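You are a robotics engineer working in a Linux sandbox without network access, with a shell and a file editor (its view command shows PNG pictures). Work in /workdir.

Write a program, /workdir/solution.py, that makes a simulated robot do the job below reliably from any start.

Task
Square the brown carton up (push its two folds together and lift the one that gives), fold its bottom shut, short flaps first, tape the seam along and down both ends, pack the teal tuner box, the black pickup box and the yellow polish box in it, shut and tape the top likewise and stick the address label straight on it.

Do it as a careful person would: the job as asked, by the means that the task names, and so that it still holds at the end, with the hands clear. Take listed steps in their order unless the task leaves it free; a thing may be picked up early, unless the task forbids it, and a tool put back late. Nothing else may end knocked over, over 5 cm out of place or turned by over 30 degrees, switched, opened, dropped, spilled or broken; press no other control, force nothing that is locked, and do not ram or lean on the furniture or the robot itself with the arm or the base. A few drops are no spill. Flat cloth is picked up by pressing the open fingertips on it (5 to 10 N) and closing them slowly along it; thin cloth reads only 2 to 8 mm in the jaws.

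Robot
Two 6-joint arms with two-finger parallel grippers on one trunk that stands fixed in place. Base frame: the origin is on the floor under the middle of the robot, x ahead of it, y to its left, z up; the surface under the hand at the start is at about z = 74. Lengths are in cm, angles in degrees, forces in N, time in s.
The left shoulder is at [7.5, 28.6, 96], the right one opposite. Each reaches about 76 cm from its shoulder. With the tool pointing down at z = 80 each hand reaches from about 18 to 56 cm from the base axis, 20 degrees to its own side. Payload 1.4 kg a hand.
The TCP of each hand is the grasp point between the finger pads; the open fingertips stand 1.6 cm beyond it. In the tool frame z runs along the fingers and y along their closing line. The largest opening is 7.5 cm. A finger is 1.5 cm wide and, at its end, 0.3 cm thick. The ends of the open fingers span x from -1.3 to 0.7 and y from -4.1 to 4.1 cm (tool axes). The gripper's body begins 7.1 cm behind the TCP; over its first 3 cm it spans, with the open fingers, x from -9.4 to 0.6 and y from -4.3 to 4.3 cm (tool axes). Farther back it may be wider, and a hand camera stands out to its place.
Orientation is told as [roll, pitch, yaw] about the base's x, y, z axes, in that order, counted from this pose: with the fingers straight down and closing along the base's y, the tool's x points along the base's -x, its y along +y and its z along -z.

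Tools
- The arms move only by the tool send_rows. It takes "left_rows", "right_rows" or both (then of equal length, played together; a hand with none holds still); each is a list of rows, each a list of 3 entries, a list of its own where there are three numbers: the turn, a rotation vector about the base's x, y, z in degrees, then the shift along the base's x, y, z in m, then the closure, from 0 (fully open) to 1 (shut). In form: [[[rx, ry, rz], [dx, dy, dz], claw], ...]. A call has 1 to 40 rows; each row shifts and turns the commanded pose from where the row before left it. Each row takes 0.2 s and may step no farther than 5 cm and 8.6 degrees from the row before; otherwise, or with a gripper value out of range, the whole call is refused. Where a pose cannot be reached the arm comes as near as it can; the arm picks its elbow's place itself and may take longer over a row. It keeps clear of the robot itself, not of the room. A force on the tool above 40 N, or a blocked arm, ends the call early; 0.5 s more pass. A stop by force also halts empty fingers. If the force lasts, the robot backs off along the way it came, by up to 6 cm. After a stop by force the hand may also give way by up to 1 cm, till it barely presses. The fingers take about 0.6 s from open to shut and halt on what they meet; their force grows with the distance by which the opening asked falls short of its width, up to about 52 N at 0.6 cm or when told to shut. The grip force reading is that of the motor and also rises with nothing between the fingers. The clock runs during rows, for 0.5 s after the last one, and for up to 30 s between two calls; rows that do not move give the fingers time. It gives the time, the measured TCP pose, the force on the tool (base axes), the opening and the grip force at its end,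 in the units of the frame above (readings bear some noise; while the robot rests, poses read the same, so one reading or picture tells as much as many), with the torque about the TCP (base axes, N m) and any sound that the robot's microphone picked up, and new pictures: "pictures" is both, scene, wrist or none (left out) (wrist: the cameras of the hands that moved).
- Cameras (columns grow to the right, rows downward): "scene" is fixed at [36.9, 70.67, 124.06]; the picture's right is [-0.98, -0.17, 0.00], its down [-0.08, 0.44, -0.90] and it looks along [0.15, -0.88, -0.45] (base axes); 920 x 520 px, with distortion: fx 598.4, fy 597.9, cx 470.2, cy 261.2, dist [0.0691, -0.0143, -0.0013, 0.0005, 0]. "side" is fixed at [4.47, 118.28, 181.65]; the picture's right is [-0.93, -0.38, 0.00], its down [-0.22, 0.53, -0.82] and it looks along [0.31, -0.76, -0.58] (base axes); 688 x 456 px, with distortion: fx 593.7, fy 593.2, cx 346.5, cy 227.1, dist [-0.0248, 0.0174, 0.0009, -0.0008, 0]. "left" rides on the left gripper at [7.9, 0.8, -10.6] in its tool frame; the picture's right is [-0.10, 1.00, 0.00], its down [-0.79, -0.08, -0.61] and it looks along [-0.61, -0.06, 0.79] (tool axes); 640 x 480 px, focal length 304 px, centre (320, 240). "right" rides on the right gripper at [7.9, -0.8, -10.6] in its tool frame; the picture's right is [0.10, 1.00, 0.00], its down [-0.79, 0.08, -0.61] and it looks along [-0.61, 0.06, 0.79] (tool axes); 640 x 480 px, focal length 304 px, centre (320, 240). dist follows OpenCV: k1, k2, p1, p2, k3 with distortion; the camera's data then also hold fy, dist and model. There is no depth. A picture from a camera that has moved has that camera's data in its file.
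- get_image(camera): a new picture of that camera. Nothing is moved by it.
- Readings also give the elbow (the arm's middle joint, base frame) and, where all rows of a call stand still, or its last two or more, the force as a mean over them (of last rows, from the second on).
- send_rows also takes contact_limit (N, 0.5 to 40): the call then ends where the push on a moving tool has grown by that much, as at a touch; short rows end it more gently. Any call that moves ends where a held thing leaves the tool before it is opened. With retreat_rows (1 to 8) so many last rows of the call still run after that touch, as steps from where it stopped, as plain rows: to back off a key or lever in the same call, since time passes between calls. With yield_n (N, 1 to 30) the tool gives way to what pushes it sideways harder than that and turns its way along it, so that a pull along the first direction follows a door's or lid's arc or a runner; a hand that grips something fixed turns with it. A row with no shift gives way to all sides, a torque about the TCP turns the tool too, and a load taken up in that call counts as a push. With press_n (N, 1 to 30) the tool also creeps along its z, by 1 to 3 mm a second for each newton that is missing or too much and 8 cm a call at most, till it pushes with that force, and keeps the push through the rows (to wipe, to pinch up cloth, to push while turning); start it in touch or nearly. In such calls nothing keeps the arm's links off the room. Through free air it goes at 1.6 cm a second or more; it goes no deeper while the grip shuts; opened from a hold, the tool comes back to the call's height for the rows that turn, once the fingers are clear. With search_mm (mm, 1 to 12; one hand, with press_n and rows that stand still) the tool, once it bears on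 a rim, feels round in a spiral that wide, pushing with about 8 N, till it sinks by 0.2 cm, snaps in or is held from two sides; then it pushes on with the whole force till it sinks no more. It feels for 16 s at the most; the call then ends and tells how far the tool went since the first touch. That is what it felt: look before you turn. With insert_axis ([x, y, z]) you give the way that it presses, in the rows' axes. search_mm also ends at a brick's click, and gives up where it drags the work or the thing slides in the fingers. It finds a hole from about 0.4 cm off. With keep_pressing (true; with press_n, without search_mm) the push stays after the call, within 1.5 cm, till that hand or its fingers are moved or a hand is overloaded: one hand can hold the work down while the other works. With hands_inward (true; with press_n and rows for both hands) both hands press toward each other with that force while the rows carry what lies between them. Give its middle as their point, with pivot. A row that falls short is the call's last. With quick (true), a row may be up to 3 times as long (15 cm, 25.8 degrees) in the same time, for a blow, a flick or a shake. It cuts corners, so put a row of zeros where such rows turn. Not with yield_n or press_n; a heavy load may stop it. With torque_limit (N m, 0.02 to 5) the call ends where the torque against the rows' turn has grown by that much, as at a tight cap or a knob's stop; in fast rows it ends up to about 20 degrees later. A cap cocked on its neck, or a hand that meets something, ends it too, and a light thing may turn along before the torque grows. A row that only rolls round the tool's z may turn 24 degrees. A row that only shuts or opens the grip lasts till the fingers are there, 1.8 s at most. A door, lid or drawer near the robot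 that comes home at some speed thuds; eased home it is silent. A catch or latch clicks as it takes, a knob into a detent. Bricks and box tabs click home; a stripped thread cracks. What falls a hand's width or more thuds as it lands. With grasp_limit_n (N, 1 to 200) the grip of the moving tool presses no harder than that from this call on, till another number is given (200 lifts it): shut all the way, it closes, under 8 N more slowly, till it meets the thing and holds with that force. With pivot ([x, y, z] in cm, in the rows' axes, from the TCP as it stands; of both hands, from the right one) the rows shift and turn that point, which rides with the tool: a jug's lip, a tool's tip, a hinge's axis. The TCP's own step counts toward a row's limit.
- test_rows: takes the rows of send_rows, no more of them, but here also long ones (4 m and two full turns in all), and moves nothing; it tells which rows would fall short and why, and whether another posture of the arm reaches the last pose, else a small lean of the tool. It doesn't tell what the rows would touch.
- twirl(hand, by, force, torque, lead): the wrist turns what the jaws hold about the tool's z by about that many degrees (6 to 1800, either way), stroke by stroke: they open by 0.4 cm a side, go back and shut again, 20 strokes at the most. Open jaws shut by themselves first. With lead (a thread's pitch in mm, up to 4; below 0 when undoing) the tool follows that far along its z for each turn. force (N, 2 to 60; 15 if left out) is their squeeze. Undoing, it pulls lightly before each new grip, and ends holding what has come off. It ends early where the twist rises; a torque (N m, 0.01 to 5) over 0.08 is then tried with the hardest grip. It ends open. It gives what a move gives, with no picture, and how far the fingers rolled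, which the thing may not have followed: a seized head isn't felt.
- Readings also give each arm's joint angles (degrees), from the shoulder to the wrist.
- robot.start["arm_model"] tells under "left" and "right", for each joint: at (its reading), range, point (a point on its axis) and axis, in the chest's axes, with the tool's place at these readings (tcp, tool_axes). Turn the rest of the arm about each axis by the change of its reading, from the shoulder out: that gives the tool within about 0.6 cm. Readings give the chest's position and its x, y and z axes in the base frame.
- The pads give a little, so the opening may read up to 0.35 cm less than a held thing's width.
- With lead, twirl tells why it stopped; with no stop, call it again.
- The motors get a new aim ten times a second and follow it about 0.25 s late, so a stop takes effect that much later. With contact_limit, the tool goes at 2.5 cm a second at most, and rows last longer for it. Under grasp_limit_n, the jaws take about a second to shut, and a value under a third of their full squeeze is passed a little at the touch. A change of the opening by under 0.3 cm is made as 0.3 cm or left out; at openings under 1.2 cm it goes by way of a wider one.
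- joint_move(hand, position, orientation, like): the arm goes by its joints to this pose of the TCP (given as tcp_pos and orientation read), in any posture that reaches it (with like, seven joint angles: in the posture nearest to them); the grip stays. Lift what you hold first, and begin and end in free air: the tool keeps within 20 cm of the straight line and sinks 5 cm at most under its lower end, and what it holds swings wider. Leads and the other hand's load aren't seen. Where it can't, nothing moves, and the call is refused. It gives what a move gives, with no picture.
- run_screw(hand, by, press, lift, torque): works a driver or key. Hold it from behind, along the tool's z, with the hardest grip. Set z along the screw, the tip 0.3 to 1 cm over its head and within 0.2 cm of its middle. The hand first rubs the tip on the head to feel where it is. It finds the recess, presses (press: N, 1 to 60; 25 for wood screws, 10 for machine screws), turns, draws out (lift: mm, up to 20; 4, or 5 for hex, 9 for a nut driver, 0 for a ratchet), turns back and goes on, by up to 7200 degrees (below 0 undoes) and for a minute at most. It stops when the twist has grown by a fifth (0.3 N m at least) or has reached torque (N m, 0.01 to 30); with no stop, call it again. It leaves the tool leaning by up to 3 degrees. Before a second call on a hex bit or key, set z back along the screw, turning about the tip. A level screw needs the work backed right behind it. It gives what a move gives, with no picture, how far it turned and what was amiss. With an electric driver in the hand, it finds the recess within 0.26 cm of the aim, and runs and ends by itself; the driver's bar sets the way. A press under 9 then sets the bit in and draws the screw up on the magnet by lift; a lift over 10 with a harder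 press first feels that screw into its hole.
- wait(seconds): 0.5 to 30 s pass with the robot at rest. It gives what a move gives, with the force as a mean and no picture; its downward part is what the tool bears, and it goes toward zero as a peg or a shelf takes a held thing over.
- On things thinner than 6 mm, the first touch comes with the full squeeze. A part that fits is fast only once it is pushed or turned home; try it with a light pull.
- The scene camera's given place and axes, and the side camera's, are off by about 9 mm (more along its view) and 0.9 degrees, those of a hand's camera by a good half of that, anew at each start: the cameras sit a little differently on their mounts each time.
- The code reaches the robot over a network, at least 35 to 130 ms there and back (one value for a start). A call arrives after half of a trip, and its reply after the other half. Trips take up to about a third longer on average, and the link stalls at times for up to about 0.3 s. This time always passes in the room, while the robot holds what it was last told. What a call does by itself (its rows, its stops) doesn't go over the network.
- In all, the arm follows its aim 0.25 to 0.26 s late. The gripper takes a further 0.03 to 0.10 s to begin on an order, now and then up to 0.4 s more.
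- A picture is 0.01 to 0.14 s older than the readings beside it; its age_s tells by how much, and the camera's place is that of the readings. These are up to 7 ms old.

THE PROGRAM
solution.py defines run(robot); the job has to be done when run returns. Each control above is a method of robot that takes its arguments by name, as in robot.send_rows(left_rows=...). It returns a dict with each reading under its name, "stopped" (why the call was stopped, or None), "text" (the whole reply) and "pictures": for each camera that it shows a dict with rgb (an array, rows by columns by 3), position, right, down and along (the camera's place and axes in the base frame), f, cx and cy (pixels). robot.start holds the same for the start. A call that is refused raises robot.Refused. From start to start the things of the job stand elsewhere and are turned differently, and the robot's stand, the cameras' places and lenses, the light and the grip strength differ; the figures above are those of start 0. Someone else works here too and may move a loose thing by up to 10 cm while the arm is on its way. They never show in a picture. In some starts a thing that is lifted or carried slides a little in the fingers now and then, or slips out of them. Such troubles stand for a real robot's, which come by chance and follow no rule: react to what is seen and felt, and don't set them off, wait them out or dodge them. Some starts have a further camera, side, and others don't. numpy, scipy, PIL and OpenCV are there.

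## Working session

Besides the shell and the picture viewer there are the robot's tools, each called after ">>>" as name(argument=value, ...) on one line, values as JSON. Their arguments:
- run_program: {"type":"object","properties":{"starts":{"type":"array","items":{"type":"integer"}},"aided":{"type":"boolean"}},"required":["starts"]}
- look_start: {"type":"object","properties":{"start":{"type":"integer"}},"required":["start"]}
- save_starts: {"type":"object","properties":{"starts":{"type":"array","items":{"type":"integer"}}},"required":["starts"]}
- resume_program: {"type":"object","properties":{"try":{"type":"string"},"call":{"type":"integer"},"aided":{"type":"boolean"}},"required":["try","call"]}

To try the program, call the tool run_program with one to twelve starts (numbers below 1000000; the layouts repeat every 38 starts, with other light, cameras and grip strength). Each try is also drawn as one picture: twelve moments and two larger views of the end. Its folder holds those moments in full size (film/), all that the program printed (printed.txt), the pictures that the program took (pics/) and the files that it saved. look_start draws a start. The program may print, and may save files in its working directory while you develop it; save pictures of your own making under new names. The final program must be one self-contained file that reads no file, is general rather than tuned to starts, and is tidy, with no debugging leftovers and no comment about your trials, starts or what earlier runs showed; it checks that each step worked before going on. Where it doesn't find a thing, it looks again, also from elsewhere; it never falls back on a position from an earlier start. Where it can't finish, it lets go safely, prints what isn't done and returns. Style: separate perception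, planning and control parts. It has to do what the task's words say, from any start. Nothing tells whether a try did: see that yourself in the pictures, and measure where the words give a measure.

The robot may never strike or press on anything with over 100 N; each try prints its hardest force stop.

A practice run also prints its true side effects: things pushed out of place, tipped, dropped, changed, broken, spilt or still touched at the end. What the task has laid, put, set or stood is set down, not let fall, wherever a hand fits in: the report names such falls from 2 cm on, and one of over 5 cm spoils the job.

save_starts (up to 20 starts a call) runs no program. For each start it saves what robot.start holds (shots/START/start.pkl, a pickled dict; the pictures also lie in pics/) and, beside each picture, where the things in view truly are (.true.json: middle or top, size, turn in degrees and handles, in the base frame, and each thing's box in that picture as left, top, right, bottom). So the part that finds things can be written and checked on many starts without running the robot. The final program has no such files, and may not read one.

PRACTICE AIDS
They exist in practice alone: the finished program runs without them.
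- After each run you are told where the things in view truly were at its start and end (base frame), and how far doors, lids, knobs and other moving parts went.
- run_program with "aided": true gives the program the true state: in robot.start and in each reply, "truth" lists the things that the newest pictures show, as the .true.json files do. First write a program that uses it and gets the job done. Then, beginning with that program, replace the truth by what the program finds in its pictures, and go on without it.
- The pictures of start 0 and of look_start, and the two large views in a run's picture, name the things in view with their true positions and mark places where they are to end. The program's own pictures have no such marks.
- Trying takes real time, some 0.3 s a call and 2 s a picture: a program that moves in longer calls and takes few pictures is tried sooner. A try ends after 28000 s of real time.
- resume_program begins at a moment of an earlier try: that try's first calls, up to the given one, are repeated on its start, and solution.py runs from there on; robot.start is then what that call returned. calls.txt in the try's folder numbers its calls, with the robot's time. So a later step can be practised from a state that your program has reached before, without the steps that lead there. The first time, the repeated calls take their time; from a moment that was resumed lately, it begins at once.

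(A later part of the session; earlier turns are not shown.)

```bash
cd /workdir; ls; ls src exp exp/src_ctx10; wc -l src/*.py; cat b.sh
```

```text
__pycache__
b.sh
build.sh
crop.py
dev.py
exp
l.sh
last.sh
lg.sh
log.txt
lt.sh
mock.py
mock_more.py
mont.py
pics
runs
shots
solution.py
src
start0
tools_summary.py
exp:
ctl0.py
e1.py
e10.py
e11.py
e12.py
e13.py
e14.py
e15.py
e16.py
e17.py
e18.py
e2.py
e20.py
e21.py
e22.py
e23.py
e24.py
e25.py
e26.py
e27.py
e28.py
e29.py
e3.py
e30.py
e31.py
e32.py
e33.py
e34.py
e35.py
e36.py
e37.py
e38.py
e4.py
e40.py
e5.py
e6.py
e7.py
e8.py
e9.py
flipsearch.py
gunsearch.py
lib1.py
lib2.py
lib3.py
lib4.py
lib5.py
scan3.py
src_ctx10

exp/src_ctx10:
a_kin.py
b_body.py
c_calib.py
c_view.py
d_things.py
e_fit.py
e_things.py
f2_boxes.py
f2_clamp.py
f2_flaps.py
f2_gun.py
f_plan.py
g_ctl.py
h_job.py
x_dev.py

src:
a_kin.py
b_body.py
c_calib.py
c_view.py
d_things.py
e_fit.py
e_things.py
f2_asquare.py
f2_boxes.py
f2_clamp.py
f2_flaps.py
f2_gun.py
f_plan.py
g_ctl.py
g_eyes.py
h1_carton.py
h3_taping.py
h9_job.py
x_dev.py
   159 src/a_kin.py
    94 src/b_body.py
   180 src/c_calib.py
   101 src/c_view.py
    83 src/d_things.py
   100 src/e_fit.py
   141 src/e_things.py
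    71 src/f2_asquare.py
    81 src/f2_boxes.py
    67 src/f2_clamp.py
    95 src/f2_flaps.py
   100 src/f2_gun.py
   164 src/f_plan.py
   172 src/g_ctl.py
   136 src/g_eyes.py
   116 src/h1_carton.py
    44 src/h3_taping.py
    24 src/h9_job.py
   103 src/x_dev.py
  2031 total
#!/bin/bash
cd /workdir; ./build.sh src/a_kin.py src/b_body.py src/c_calib.py src/c_view.py src/d_things.py src/e_fit.py src/e_things.py src/f_plan.py src/f2_*.py src/g_ctl.py src/g_eyes.py src/h[0-9]_*.py src/x_dev.py "$@"
```

```bash
cd /workdir; cat src/a_kin.py src/b_body.py src/d_things.py src/f_plan.py
```

```text
import functools
import itertools
import math
import numpy as np
import cv2
from scipy.spatial.distance import cdist
from scipy.spatial.transform import Rotation
from scipy.optimize import least_squares

# ---------------------------------------------------------------- geometry

X, Y, Z = np.eye(3)
TABLE_Z = 74.0
TOOL_DOWN = np.diag([-1.0, 1.0, -1.0])


def vec(*values):
    return np.array(values, float)


def unit(v):
    return np.asarray(v, float) / np.linalg.norm(v)


def turn(axis, degrees):
    x, y, z = axis
    n = math.sqrt(x * x + y * y + z * z)
    x, y, z = x / n, y / n, z / n
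    c, s = math.cos(math.radians(degrees)), math.sin(math.radians(degrees))
    k = 1 - c
    return np.array([[c + x * x * k, x * y * k - z * s, x * z * k + y * s],
                     [x * y * k + z * s, c + y * y * k, y * z * k - x * s],
                     [x * z * k - y * s, y * z * k + x * s, c + z * z * k]])


def rotvec(R):
    return Rotation.from_matrix(R).as_rotvec(degrees=True)


def from_rotvec(v):
    return Rotation.from_rotvec(v, degrees=True).as_matrix()


def from_rpy(rpy):
    return Rotation.from_euler("xyz", rpy, degrees=True).as_matrix() @ TOOL_DOWN


def to_rpy(R):
    return Rotation.from_matrix(R @ TOOL_DOWN).as_euler("xyz", degrees=True)


def tool_axes(along, camera_side):
    """Tool orientation with the fingers along one direction and the camera toward another."""
    z = unit(along)
    x = unit(camera_side - z * np.dot(camera_side, z))
    return np.column_stack([x, np.cross(z, x), z])


def wrap(degrees, period=360.0):
    return (degrees + period / 2) % period - period / 2


class Pose:
    """A rigid frame: position in cm and rotation matrix."""

    def __init__(self, p=(0, 0, 0), R=None):
        self.p = np.array(p, float)
        self.R = np.eye(3) if R is None else np.array(R, float)

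    def __matmul__(self, other):
        return Pose(self.p + self.R @ other.p, self.R @ other.R)

    def __call__(self, *points):
        pts = np.asarray(points[0] if len(points) == 1 else points, float)
        return pts @ self.R.T + self.p

    def inv(self):
        return Pose(-self.R.T @ self.p, self.R.T)

    def shifted(self, d):
        return Pose(self.p + d, self.R)

    def advanced(self, d):
        return Pose(self.p + self.R[:, 2] * d, self.R)

    def turned(self, axis, degrees, about=None):
        T = turn(axis, degrees)
        about = self.p if about is None else about
        return Pose(about + T @ (self.p - about), T @ self.R)

    def toward(self, other, s):
        return Pose(self.p + s * (other.p - self.p), from_rotvec(s * rotvec(other.R @ self.R.T)) @ self.R)

    def gap(self, other):
        return np.linalg.norm(self.p - other.p), np.linalg.norm(rotvec(other.R @ self.R.T))

    @property
    def yaw(self):
        return math.degrees(math.atan2(self.R[1, 0], self.R[0, 0]))


# ---------------------------------------------------------------- arm kinematics

JOINT_LOW = vec(-148, -88, 2, -88, 2, -118)
JOINT_HIGH = vec(173, 118, 175, 88, 178, 118)
SHOULDER_OUT, SHOULDER_Z, UPPER_ARM, FOREARM, FOREARM_BEND, WRIST_LINK = 2.0, 96.0, 26.4, 25.22, 13.76, 7.4
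WRIST_IN_TOOL = vec(-4.4, 0.0, -16.65)
SIDE = {"left": 1.0, "right": -1.0}


def arm_base(hand):
    return vec(6.0, 30.0 * SIDE[hand], SHOULDER_Z)


def arm_points(hand, q):
    """Shoulder, elbow, the two wrist joints and the tool pose at the joint angles q."""
    s = SIDE[hand]
    heading = turn(Z, -s * q[0])
    shoulder = arm_base(hand) + heading @ X * SHOULDER_OUT
    elbow = shoulder + heading @ turn(Y, q[1]) @ Z * UPPER_ARM
    wrist = elbow + heading @ turn(Y, q[1] + q[2] - FOREARM_BEND) @ Z * FOREARM
    link = heading @ turn(Y, q[1] + q[2] + q[3])
    centre = wrist + link @ Z * WRIST_LINK
    R = link @ turn(X, -s * (q[4] - 90)) @ turn(Z, -s * q[5])
    return shoulder, elbow, wrist, centre, Pose(centre - R @ WRIST_IN_TOOL, R)


def forward(hand, q):
    return arm_points(hand, q)[-1]


def inverse(hand, pose):
    """Joint angles of the elbow-up posture for a tool pose, or None beyond the arm's length."""
    s = SIDE[hand]
    w = pose(WRIST_IN_TOOL) - arm_base(hand)
    azimuth = math.degrees(math.atan2(w[1], w[0]))
    local = turn(Z, -azimuth) @ pose.R
    pitch = math.degrees(math.atan2(local[0, 2], local[2, 2])) % 360
    rest = turn(Y, -pitch) @ local
    swing = math.degrees(math.atan2(-rest[1, 2], rest[2, 2]))
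    roll = math.degrees(math.atan2(-rest[0, 1], rest[0, 0]))
    r = math.hypot(w[0], w[1]) - SHOULDER_OUT - WRIST_LINK * math.sin(math.radians(pitch))
    h = w[2] - WRIST_LINK * math.cos(math.radians(pitch))
    c = (r * r + h * h - UPPER_ARM ** 2 - FOREARM ** 2) / (2 * UPPER_ARM * FOREARM)
    if abs(c) > 1:
        return None
    bend = math.acos(c)
    q2 = math.degrees(math.atan2(r, h) - math.atan2(FOREARM * math.sin(bend), UPPER_ARM + FOREARM * c))
    q3 = math.degrees(bend) + FOREARM_BEND
    return vec(-s * azimuth, q2, q3, pitch - q2 - q3, 90 - s * swing, -s * roll)


def joint_margin(hand, pose):
    """Degrees by which a pose stays inside the joint ranges (5 for each cm of reach left); negative beyond them."""
    q = inverse(hand, pose)
    if q is None:
        return -90.0
    stretch = 5 * (UPPER_ARM + FOREARM) * (1 - math.cos(math.radians(q[2] - FOREARM_BEND) / 2))
    return float(min((q - JOINT_LOW).min(), (JOINT_HIGH - q).min(), stretch))


# ---------------------------------------------------------------- the robot's shape

FINGER_PROFILE = vec((-6.6, -5.0, -3.5, -2.1, -0.8, 0.4, 1.6), (-9.5, -7.6, -5.6, -4.3, -3.0, -2.1, -1.3),
                     (2.4, 2.2, 1.6, 1.1, 0.63, 0.45, 0.25))
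FINGER_SECTIONS = [(z, *(np.interp(z, FINGER_PROFILE[0], row) for row in FINGER_PROFILE[1:])) for z in np.linspace(1.6, -6.6, 12)]
FINGER_OUTLINE = np.array([(x, side * depth, z, side / 2) for z, low, thick in FINGER_SECTIONS
                           for x in np.linspace(low, 0.7, int(2.6 - low / 4)) for depth in (0.0, thick) for side in (-1, 1)])
HOUSING = np.array(
    [(x, y, z) for x in np.linspace(-9.4, 0.6, 9) for y in np.linspace(-4.3, 4.3, 8) for z in (-7.1, -8.6, -10.1)
     if abs(y) > 4 or abs(x + 4.4) > 4]
    + [(-4.4 + 3 * math.cos(a), 3 * math.sin(a), z) for a in np.arange(8) * math.pi / 4 for z in (-12.5, -15, -17.5, -20)]
    + [(x, y, z) for x, z in ((9.6, -11.0), (8.3, -9.5), (8.3, -12.6), (6.8, -11.0)) for y in (-1.8, -0.6, 0.6, 1.8)]
    + [(x, 0.0, -11.0) for x in (1.8, 3.0, 4.2, 5.4)])
HAND_BULK = np.array([(-6.5, 0, -8.6, 4.6), (-2.0, 0, -8.6, 4.6), (-4.4, 0, -14, 3.5), (8.3, 0, -11, 2.3), (4, 0, -11, 2)])
FOREARM_BULK = np.array([(0, y, 0, 5.0) for y in (-3.8, 0, 3.8)] + [(-6, y, 2.5, 3.4) for y in (-1.5, 1.5)]
                        + [(-6, 0, z, 3.5) for z in (6, 9, 12, 15, 18, 21)])
WRIST_BULK = np.array([(0, 0, 0, 4.2), (-3, 0, 4, 3.6), (0, 0, WRIST_LINK, 3.3), (-4, 0, WRIST_LINK, 3.5), (-7, 0, WRIST_LINK, 3.6)])
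FULL_GAP = 7.5
FINGERTIP = vec(-0.3, 0.0, 1.6)
FINGER_TAPER = np.maximum(1.0, 6.0 / (1.601 - FINGER_OUTLINE[:, 2]))


class Block:
    """An oriented box: the pose of its middle and its size."""

    def __init__(self, pose, size):
        self.pose = pose
        self.size = np.array(size, float)

    def on(self, pose):
        return type(self)(pose @ self.pose, self.size)

    def corners(self):
        return self.pose(np.array(list(itertools.product((-0.5, 0.5), repeat=3))) * self.size)

    def distances(self, points):
        """Signed distances of points."""
        d = np.abs((points - self.pose.p) @ self.pose.R) - self.size / 2
        return np.sqrt((np.maximum(d, 0) ** 2).sum(axis=-1)) + np.minimum(d.max(axis=-1), 0)

    def crossed(self, points, eye):
        """Whether the block lies between points and an eye."""
        start, half = (points - self.pose.p) @ self.pose.R, np.maximum(self.size / 2 - 0.03, 0.005)
        way = (eye - self.pose.p) @ self.pose.R - start + 1e-9
        near, far = (-np.sign(way) * half - start) / way, (np.sign(way) * half - start) / way
        return np.maximum(near.max(axis=1), 0) < np.minimum(far.min(axis=1), 1)


class Drum(Block):
    """The cylinder that stands in a block."""

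    def distances(self, points):
        local = (points - self.pose.p) @ self.pose.R
        out, up = np.hypot(local[..., 0], local[..., 1]) - self.size[0] / 2, np.abs(local[..., 2]) - self.size[2] / 2
        return np.hypot(np.maximum(out, 0), np.maximum(up, 0)) + np.minimum(np.maximum(out, up), 0)


CARRIAGE = Block(Pose((-4.3, 0, -8.15)), (10.2, 10.6, 3.7))


def placed(balls, pose):
    return np.column_stack([pose(balls[:, :3]), balls[:, 3]])


class Posture:
    """An arm at given joint angles: its outline, and balls that fill it."""

    def __init__(self, hand, q, gap, load=None):
        self.hand, self.q = hand, q
        shoulder, elbow, wrist, centre, self.tool = arm_points(hand, q)
        forearm = Pose(elbow, turn(Z, -SIDE[hand] * q[0]) @ turn(Y, q[1] + q[2]))
        link = Pose(wrist, forearm.R @ turn(Y, q[3]))
        links = np.vstack([placed(FOREARM_BULK, forearm), placed(WRIST_BULK, link)])
        fingers = FINGER_OUTLINE[:, :3] + np.outer(FINGER_OUTLINE[:, 3], Y * gap)
        points = self.tool(np.vstack([fingers, HOUSING]))
        load = np.zeros((0, 4)) if load is None else load
        hand_balls, load = placed(HAND_BULK, self.tool), placed(load, self.tool)
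        self.upper_arm = np.array([(*(shoulder + (elbow - shoulder) * t), 4.0) for t in np.linspace(-0.2, 0.9, 9)])
        self.outline = np.vstack([np.column_stack([points, np.zeros(len(points))]), links, load])
        self.front = np.vstack([np.column_stack([points[:len(fingers)], np.full(len(fingers), 0.1)]), hand_balls, load])
        self.bulk = np.vstack([self.front, links, self.upper_arm])


class Sweep:
    """The space that an arm fills in several postures."""

    def __init__(self, postures):
        self.bulk = np.vstack([posture.bulk for posture in postures])


def ball_gap(some, others):
    return float((cdist(some[:, :3], others[:, :3]) - some[:, None, 3] - others[None, :, 3]).min())


# ---------------------------------------------------------------- the things' shapes

CARTON, GUN, LABEL = "brown carton", "tape gun", "address label"
CARD = 0.34
FLAP = 8.1
WALL_HALF = vec(11.17, 8.17)
HINGE_HEIGHT = (4.7, 5.1)
SHUT_HEIGHT = HINGE_HEIGHT[1] + CARD / 2
OPEN_HEIGHT = HINGE_HEIGHT[1] + FLAP
LEFT_FOLD, CREASE, RIGHT_FOLD = -11.0, 11.0, 27.0
FLAT_CARTON = Block(Pose(((LEFT_FOLD + RIGHT_FOLD) / 2, 0, 0.6)), (RIGHT_FOLD - LEFT_FOLD, 2 * OPEN_HEIGHT, 1.2))


class Carton:
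    """The opened carton. Its frame lies in the middle of the walls, x along the seam and z toward the upper end.
    With shear, the long wall on the side of y is ahead of the other."""

    def __init__(self, pose, shear=0.0, below=OPEN_HEIGHT):
        self.pose, self.shear, self.below = pose, shear, below

    @property
    def ground(self):
        return self.pose @ Pose(-Z * self.below)

    def wall(self, axis, side):
        """Frame in the middle of a wall, y upward and z out of it. Axis 0 has the short walls."""
        skew = turn(Z, -self.shear)
        middle, out = (X * side * WALL_HALF[0], skew @ X * side) if axis == 0 else (skew @ Y * side * WALL_HALF[1], Y * side)
        return self.pose @ Pose(middle, np.column_stack([np.cross(Z, out), Z, out]))

    def flap(self, axis, side, angle):
        """Frame on an upper flap's hinge, y along the flap and z out of its outer face."""
        return self.wall(axis, side) @ Pose(Y * HINGE_HEIGHT[axis], turn(X, -angle))

    def flap_block(self, axis, side, angle):
        return Block(self.flap(axis, side, angle) @ Pose((0, FLAP / 2, 0)), (2 * WALL_HALF[1 - axis] - 2 * CARD, FLAP, CARD))

    def wall_block(self, axis, side):
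        """A wall, with its lower flap while that is open."""
        low = min(self.below, HINGE_HEIGHT[axis] + FLAP)
        return Block(self.wall(axis, side) @ Pose(Y * (HINGE_HEIGHT[axis] - low) / 2), (2 * WALL_HALF[1 - axis], HINGE_HEIGHT[axis] + low, CARD))

    def blocks(self, short=0.0, long=0.0):
        """Walls and upper flaps, these folded in by the given angles (one for both, or one for each side)."""
        return [block for axis, angles in enumerate((short, long)) for side, angle in zip((1, -1), np.broadcast_to(angles, 2))
                for block in (self.wall_block(axis, side), self.flap_block(axis, side, angle))]

    def hull(self, above=OPEN_HEIGHT):
        size = 2 * WALL_HALF + CARD + (2 * WALL_HALF[1] * abs(math.sin(math.radians(self.shear))), 0)
        return Block(self.pose @ Pose((0, 0, (above - self.below) / 2)), (*size, above + self.below))


def standing(frame, below, shear=0.0):
    """The carton as it stands on a level frame."""
    return Carton(frame @ Pose(Z * below), shear, below)


def lying_tube(flat, angle):
    """The carton as it lies on its front wall, with the side walls raised by an angle. Its bottom is the upper end."""
    rise = turn(Y, -angle) @ X * WALL_HALF[1]
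    return Carton(flat @ Pose(rise + Z * CARD / 2, turn(X, 90)), 90 - angle)


ROLL = vec(3.7, 0.9, 0.0)
ROLLER = vec(14.15, -5.05, 0.0)
ROLLER_RADIUS = 1.2
GUN_WIDTH = 5.8
GUN_WEIGHT = 3.0
GUN_MIDDLE = vec(0.5, -1.0, 0.0)
HANDLE_Y = -1.7
GUN_BALLS = np.array([(*(ROLL + turn(Z, a) @ X * 3.3 + Z * z), 2.1) for a in range(0, 360, 45) for z in (-1, 1)]
                     + [(x, HANDLE_Y, 0, 1.7) for x in (-14, -11.5, -9, -6.5, -4)]
                     + [(x, y, z, 1.3) for x, y in ((14.15, -5.05), (12.7, -2.8), (10.5, -4)) for z in (-1.6, 1.6)])
GUN_BLOCKS = [Drum(Pose(ROLL - Z * 0.2), (10.8, 10.8, 5.4)), Block(Pose((11.8, -3.6, -0.2)), (7.2, 5.4, 5.4)),
              Block(Pose((2, -2.5, -2.4)), (12, 5, 1)), Block(Pose((-8.7, HANDLE_Y, 0)), (13, 2.1, 3.0))]

BOXES = {"teal tuner box": vec(11.0, 5.5, 4.0), "black pickup box": vec(11.5, 5.0, 3.5), "yellow polish box": vec(8.5, 4.0, 3.5)}
LABEL_SIZE = vec(11.4, 7.6, 0.02)
LABEL_HEIGHT = 7.5
FEEDER = Block(Pose((2.8, 0, -3.8)), (10.8, 11.6, 7.4))
LEAFLET = Block(Pose(R=turn(Y, 30)) @ Pose((0.2, 0, 15.4)), (0.4, 42, 30))


# ---------------------------------------------------------------- planning: room for the arms

WAY_LOW, WAY_HIGH = vec(-90, -50, 30, -85, 6, -114), vec(130, 114, 171, 85, 174, 114)


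class Trouble(Exception):
    """A step could not be done."""


class Aim:
    """Where a tool is to be, with what force one of its points is to push there, and how wide its jaws stand."""

    def __init__(self, pose, push=(0, 0, 0), point=FINGERTIP, gap=None):
        self.pose, self.push, self.point, self.gap = pose, np.array(push, float), np.array(point, float), gap

    @classmethod
    def at(cls, place, axes, point=FINGERTIP, push=(0, 0, 0), gap=None):
        return cls(Pose(place - axes @ point, axes), push, point, gap)

    @property
    def place(self):
        return self.pose(self.point)

    def changed(self, **parts):
        return Aim(**{**vars(self), **parts})

    def away(self, shift):
        """The same aim, shifted and pushing on nothing."""
        return self.changed(pose=self.pose.shifted(shift), push=(0, 0, 0))

    def toward(self, other, s):
        def between(a, b):
            return a + s * (b - a)

        gap = other.gap if self.gap is None or other.gap is None else between(self.gap, other.gap)
        return Aim.at(between(self.place, other.place), self.pose.toward(other.pose, s).R, between(self.point, other.point),
                      between(self.push, other.push), gap)

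    def posture(self, hand, load=None):
        return Posture(hand, inverse(hand, self.pose), self.gap or 0.0, load)


class Room:
    """The obstacles round the arms, and free ways between them."""

    def __init__(self):
        self.blocks = {"robot": [Block(Pose((-2, 0, 86)), (37, 120, 7)), Block(Pose((0, 0, 100)), (12, 12, 120))],
                       "table": [Block(Pose((60, 0, TABLE_Z - 20)), (200, 200, 40))]}
        self.random = np.random.default_rng(0)

    def put(self, name, pose):
        self.blocks[name] = [block.on(pose) for block in THINGS[name].blocks]

    def bound(self, table, leaflet, gun):
        """Notes the wall at the table's right end, the instruction board, and the other work that lies beyond the tape gun."""
        near, right, _ = table.corners()[0]
        beyond = Pose((near + 33, gun.p[1] + 59, TABLE_Z))
        self.blocks["surroundings"] = [Block(Pose((50, right - 21, 100)), (200, 40, 200)), Block(beyond, (66, 100, 8)),
                                       Block(leaflet @ LEAFLET.pose @ Pose(X * 3), LEAFLET.size + X * 6),
                                       Block(beyond @ LEAFLET.pose @ Pose(X * 3), (6, 100, 30))]

    def obstacles(self, ignore=()):
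        return [block for name, blocks in self.blocks.items() if name not in ignore for block in blocks]

    def space(self, points, ignore=()):
        """Least distance of some points from what stands on and about the table."""
        return float(min(block.distances(points).min() for block in self.obstacles(("table", *ignore))))

    def clearance(self, posture, other=None, ignore=(), touched=()):
        """Least distance of an arm from the obstacles, itself and the other arm. Fingertips may meet touched blocks."""
        points, radii = posture.outline[:, :3], posture.outline[:, 3]
        gaps = [(block.distances(points) - radii).min() for block in self.obstacles(ignore)]
        for block in touched:
            distances = block.distances(points) - radii
            distances[:len(FINGER_TAPER)] = np.where(FINGER_TAPER > 10, 10, distances[:len(FINGER_TAPER)] * FINGER_TAPER)
            gaps.append(distances.min())
        gaps.append(ball_gap(posture.front, posture.upper_arm) - 1.5)
        if other is not None:
            gaps.append(ball_gap(posture.bulk, other.bulk))
        return float(min(gaps))

    def ease(self, hand, aim, other=None, load=None, ignore=(), touched=()):
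        """How well an arm takes an aim: its clearance in cm, or less where a joint nears its end."""
        reach = joint_margin(hand, aim.pose) / 5
        if reach < 0.6:
            return reach - 5
        room = self.clearance(aim.posture(hand, load), other, ignore, touched)
        return min(reach, room, 3.0) + 0.05 * min(reach, 7.0) + 0.05 * min(room, 6.0)

    def rank(self, hand, options, others=None, load=None, ignore=(), touched=None, least=0.8, enough=4.0):
        """Of options (penalty, aims in a list or in named stages) the one that the arm takes with most ease: that ease and its aims."""
        best, chosen = -math.inf, (-math.inf, None)
        for penalty, stages in options:
            worst, aims = enough, sum(stages.values(), []) if isinstance(stages, dict) else stages
            for k in sorted(range(len(aims)), key=lambda k: -abs(2 * k - len(aims))):
                if worst - penalty <= best or worst < least:
                    break
                other = others[k] if isinstance(others, list) else others
                worst = min(worst, self.ease(hand, aims[k], other, load, ignore, touched[k] if touched else ()))
            if worst - penalty > best and worst >= least:
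                best, chosen = worst - penalty, (worst, stages)
        return chosen

    def choose(self, hand, options, *others, **conditions):
        aims = self.rank(hand, options, *others, **conditions)[1]
        if aims is None:
            raise Trouble(f"the {hand} hand has no room to work")
        return aims

    def route(self, hand, start, goal, gap, other=None, load=None, ignore=()):
        """Joint angles of the corners of a free way from start to goal."""
        def room_at(q):
            return self.clearance(Posture(hand, q, gap, load), other, ignore)

        ends = [(q, room_at(q) - 0.2) for q in (start, goal)]

        def free(a, b):
            count = int(np.abs(b - a).max() / 3) + 1
            for k in sorted(range(1, count + 1), key=lambda k: -(k & -k)):
                q = a + (b - a) * k / count
                if room_at(q) < min([2.5] + [have + 0.08 * np.abs(q - end).max() for end, have in ends]):
                    return False
            return True

        if free(start, goal):
            return [goal]
        trees = [[(start, None)], [(goal, None)]]
        for attempt in range(1600):
            tree, facing = trees[attempt % 2], trees[1 - attempt % 2]
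            if attempt % 4 < 2:
                node = tree[self.random.integers(len(tree))]
                target = inverse(hand, forward(hand, node[0]).shifted(self.random.normal((0, 0, 5), 4)))
            else:
                target = start + (goal - start) * self.random.random() + self.random.normal(size=6) * (15 + attempt / 20)
                node = min(tree, key=lambda item: np.linalg.norm(item[0] - target))
                target = node[0] + (target - node[0]) * self.random.choice((0.3, 1.0))
            if target is None or (np.clip(target, WAY_LOW, WAY_HIGH) != target).any() or not free(node[0], target):
                continue
            tree.append((target, node))
            nearest = min(facing, key=lambda item: np.linalg.norm(item[0] - target))
            if free(target, nearest[0]):
                way = self.branch(tree[-1])[::-1] + self.branch(nearest)
                return self.shortened(way[::-1] if attempt % 2 else way, free)[1:]
        raise Trouble(f"no free way for the {hand} arm")

    @staticmethod
    def branch(node):
        return [node[0]] + (Room.branch(node[1]) if node[1] else [])

    @staticmethod
    def shortened(way, free):
        for _ in range(5):
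            k = 1
            while k < len(way) - 1:
                nearer = (2 * way[k] + way[k - 1] + way[k + 1]) / 4
                if free(way[k - 1], way[k + 1]):
                    del way[k]
                    continue
                if free(way[k - 1], nearer) and free(nearer, way[k + 1]):
                    way[k] = nearer
                k += 1
        return way
```

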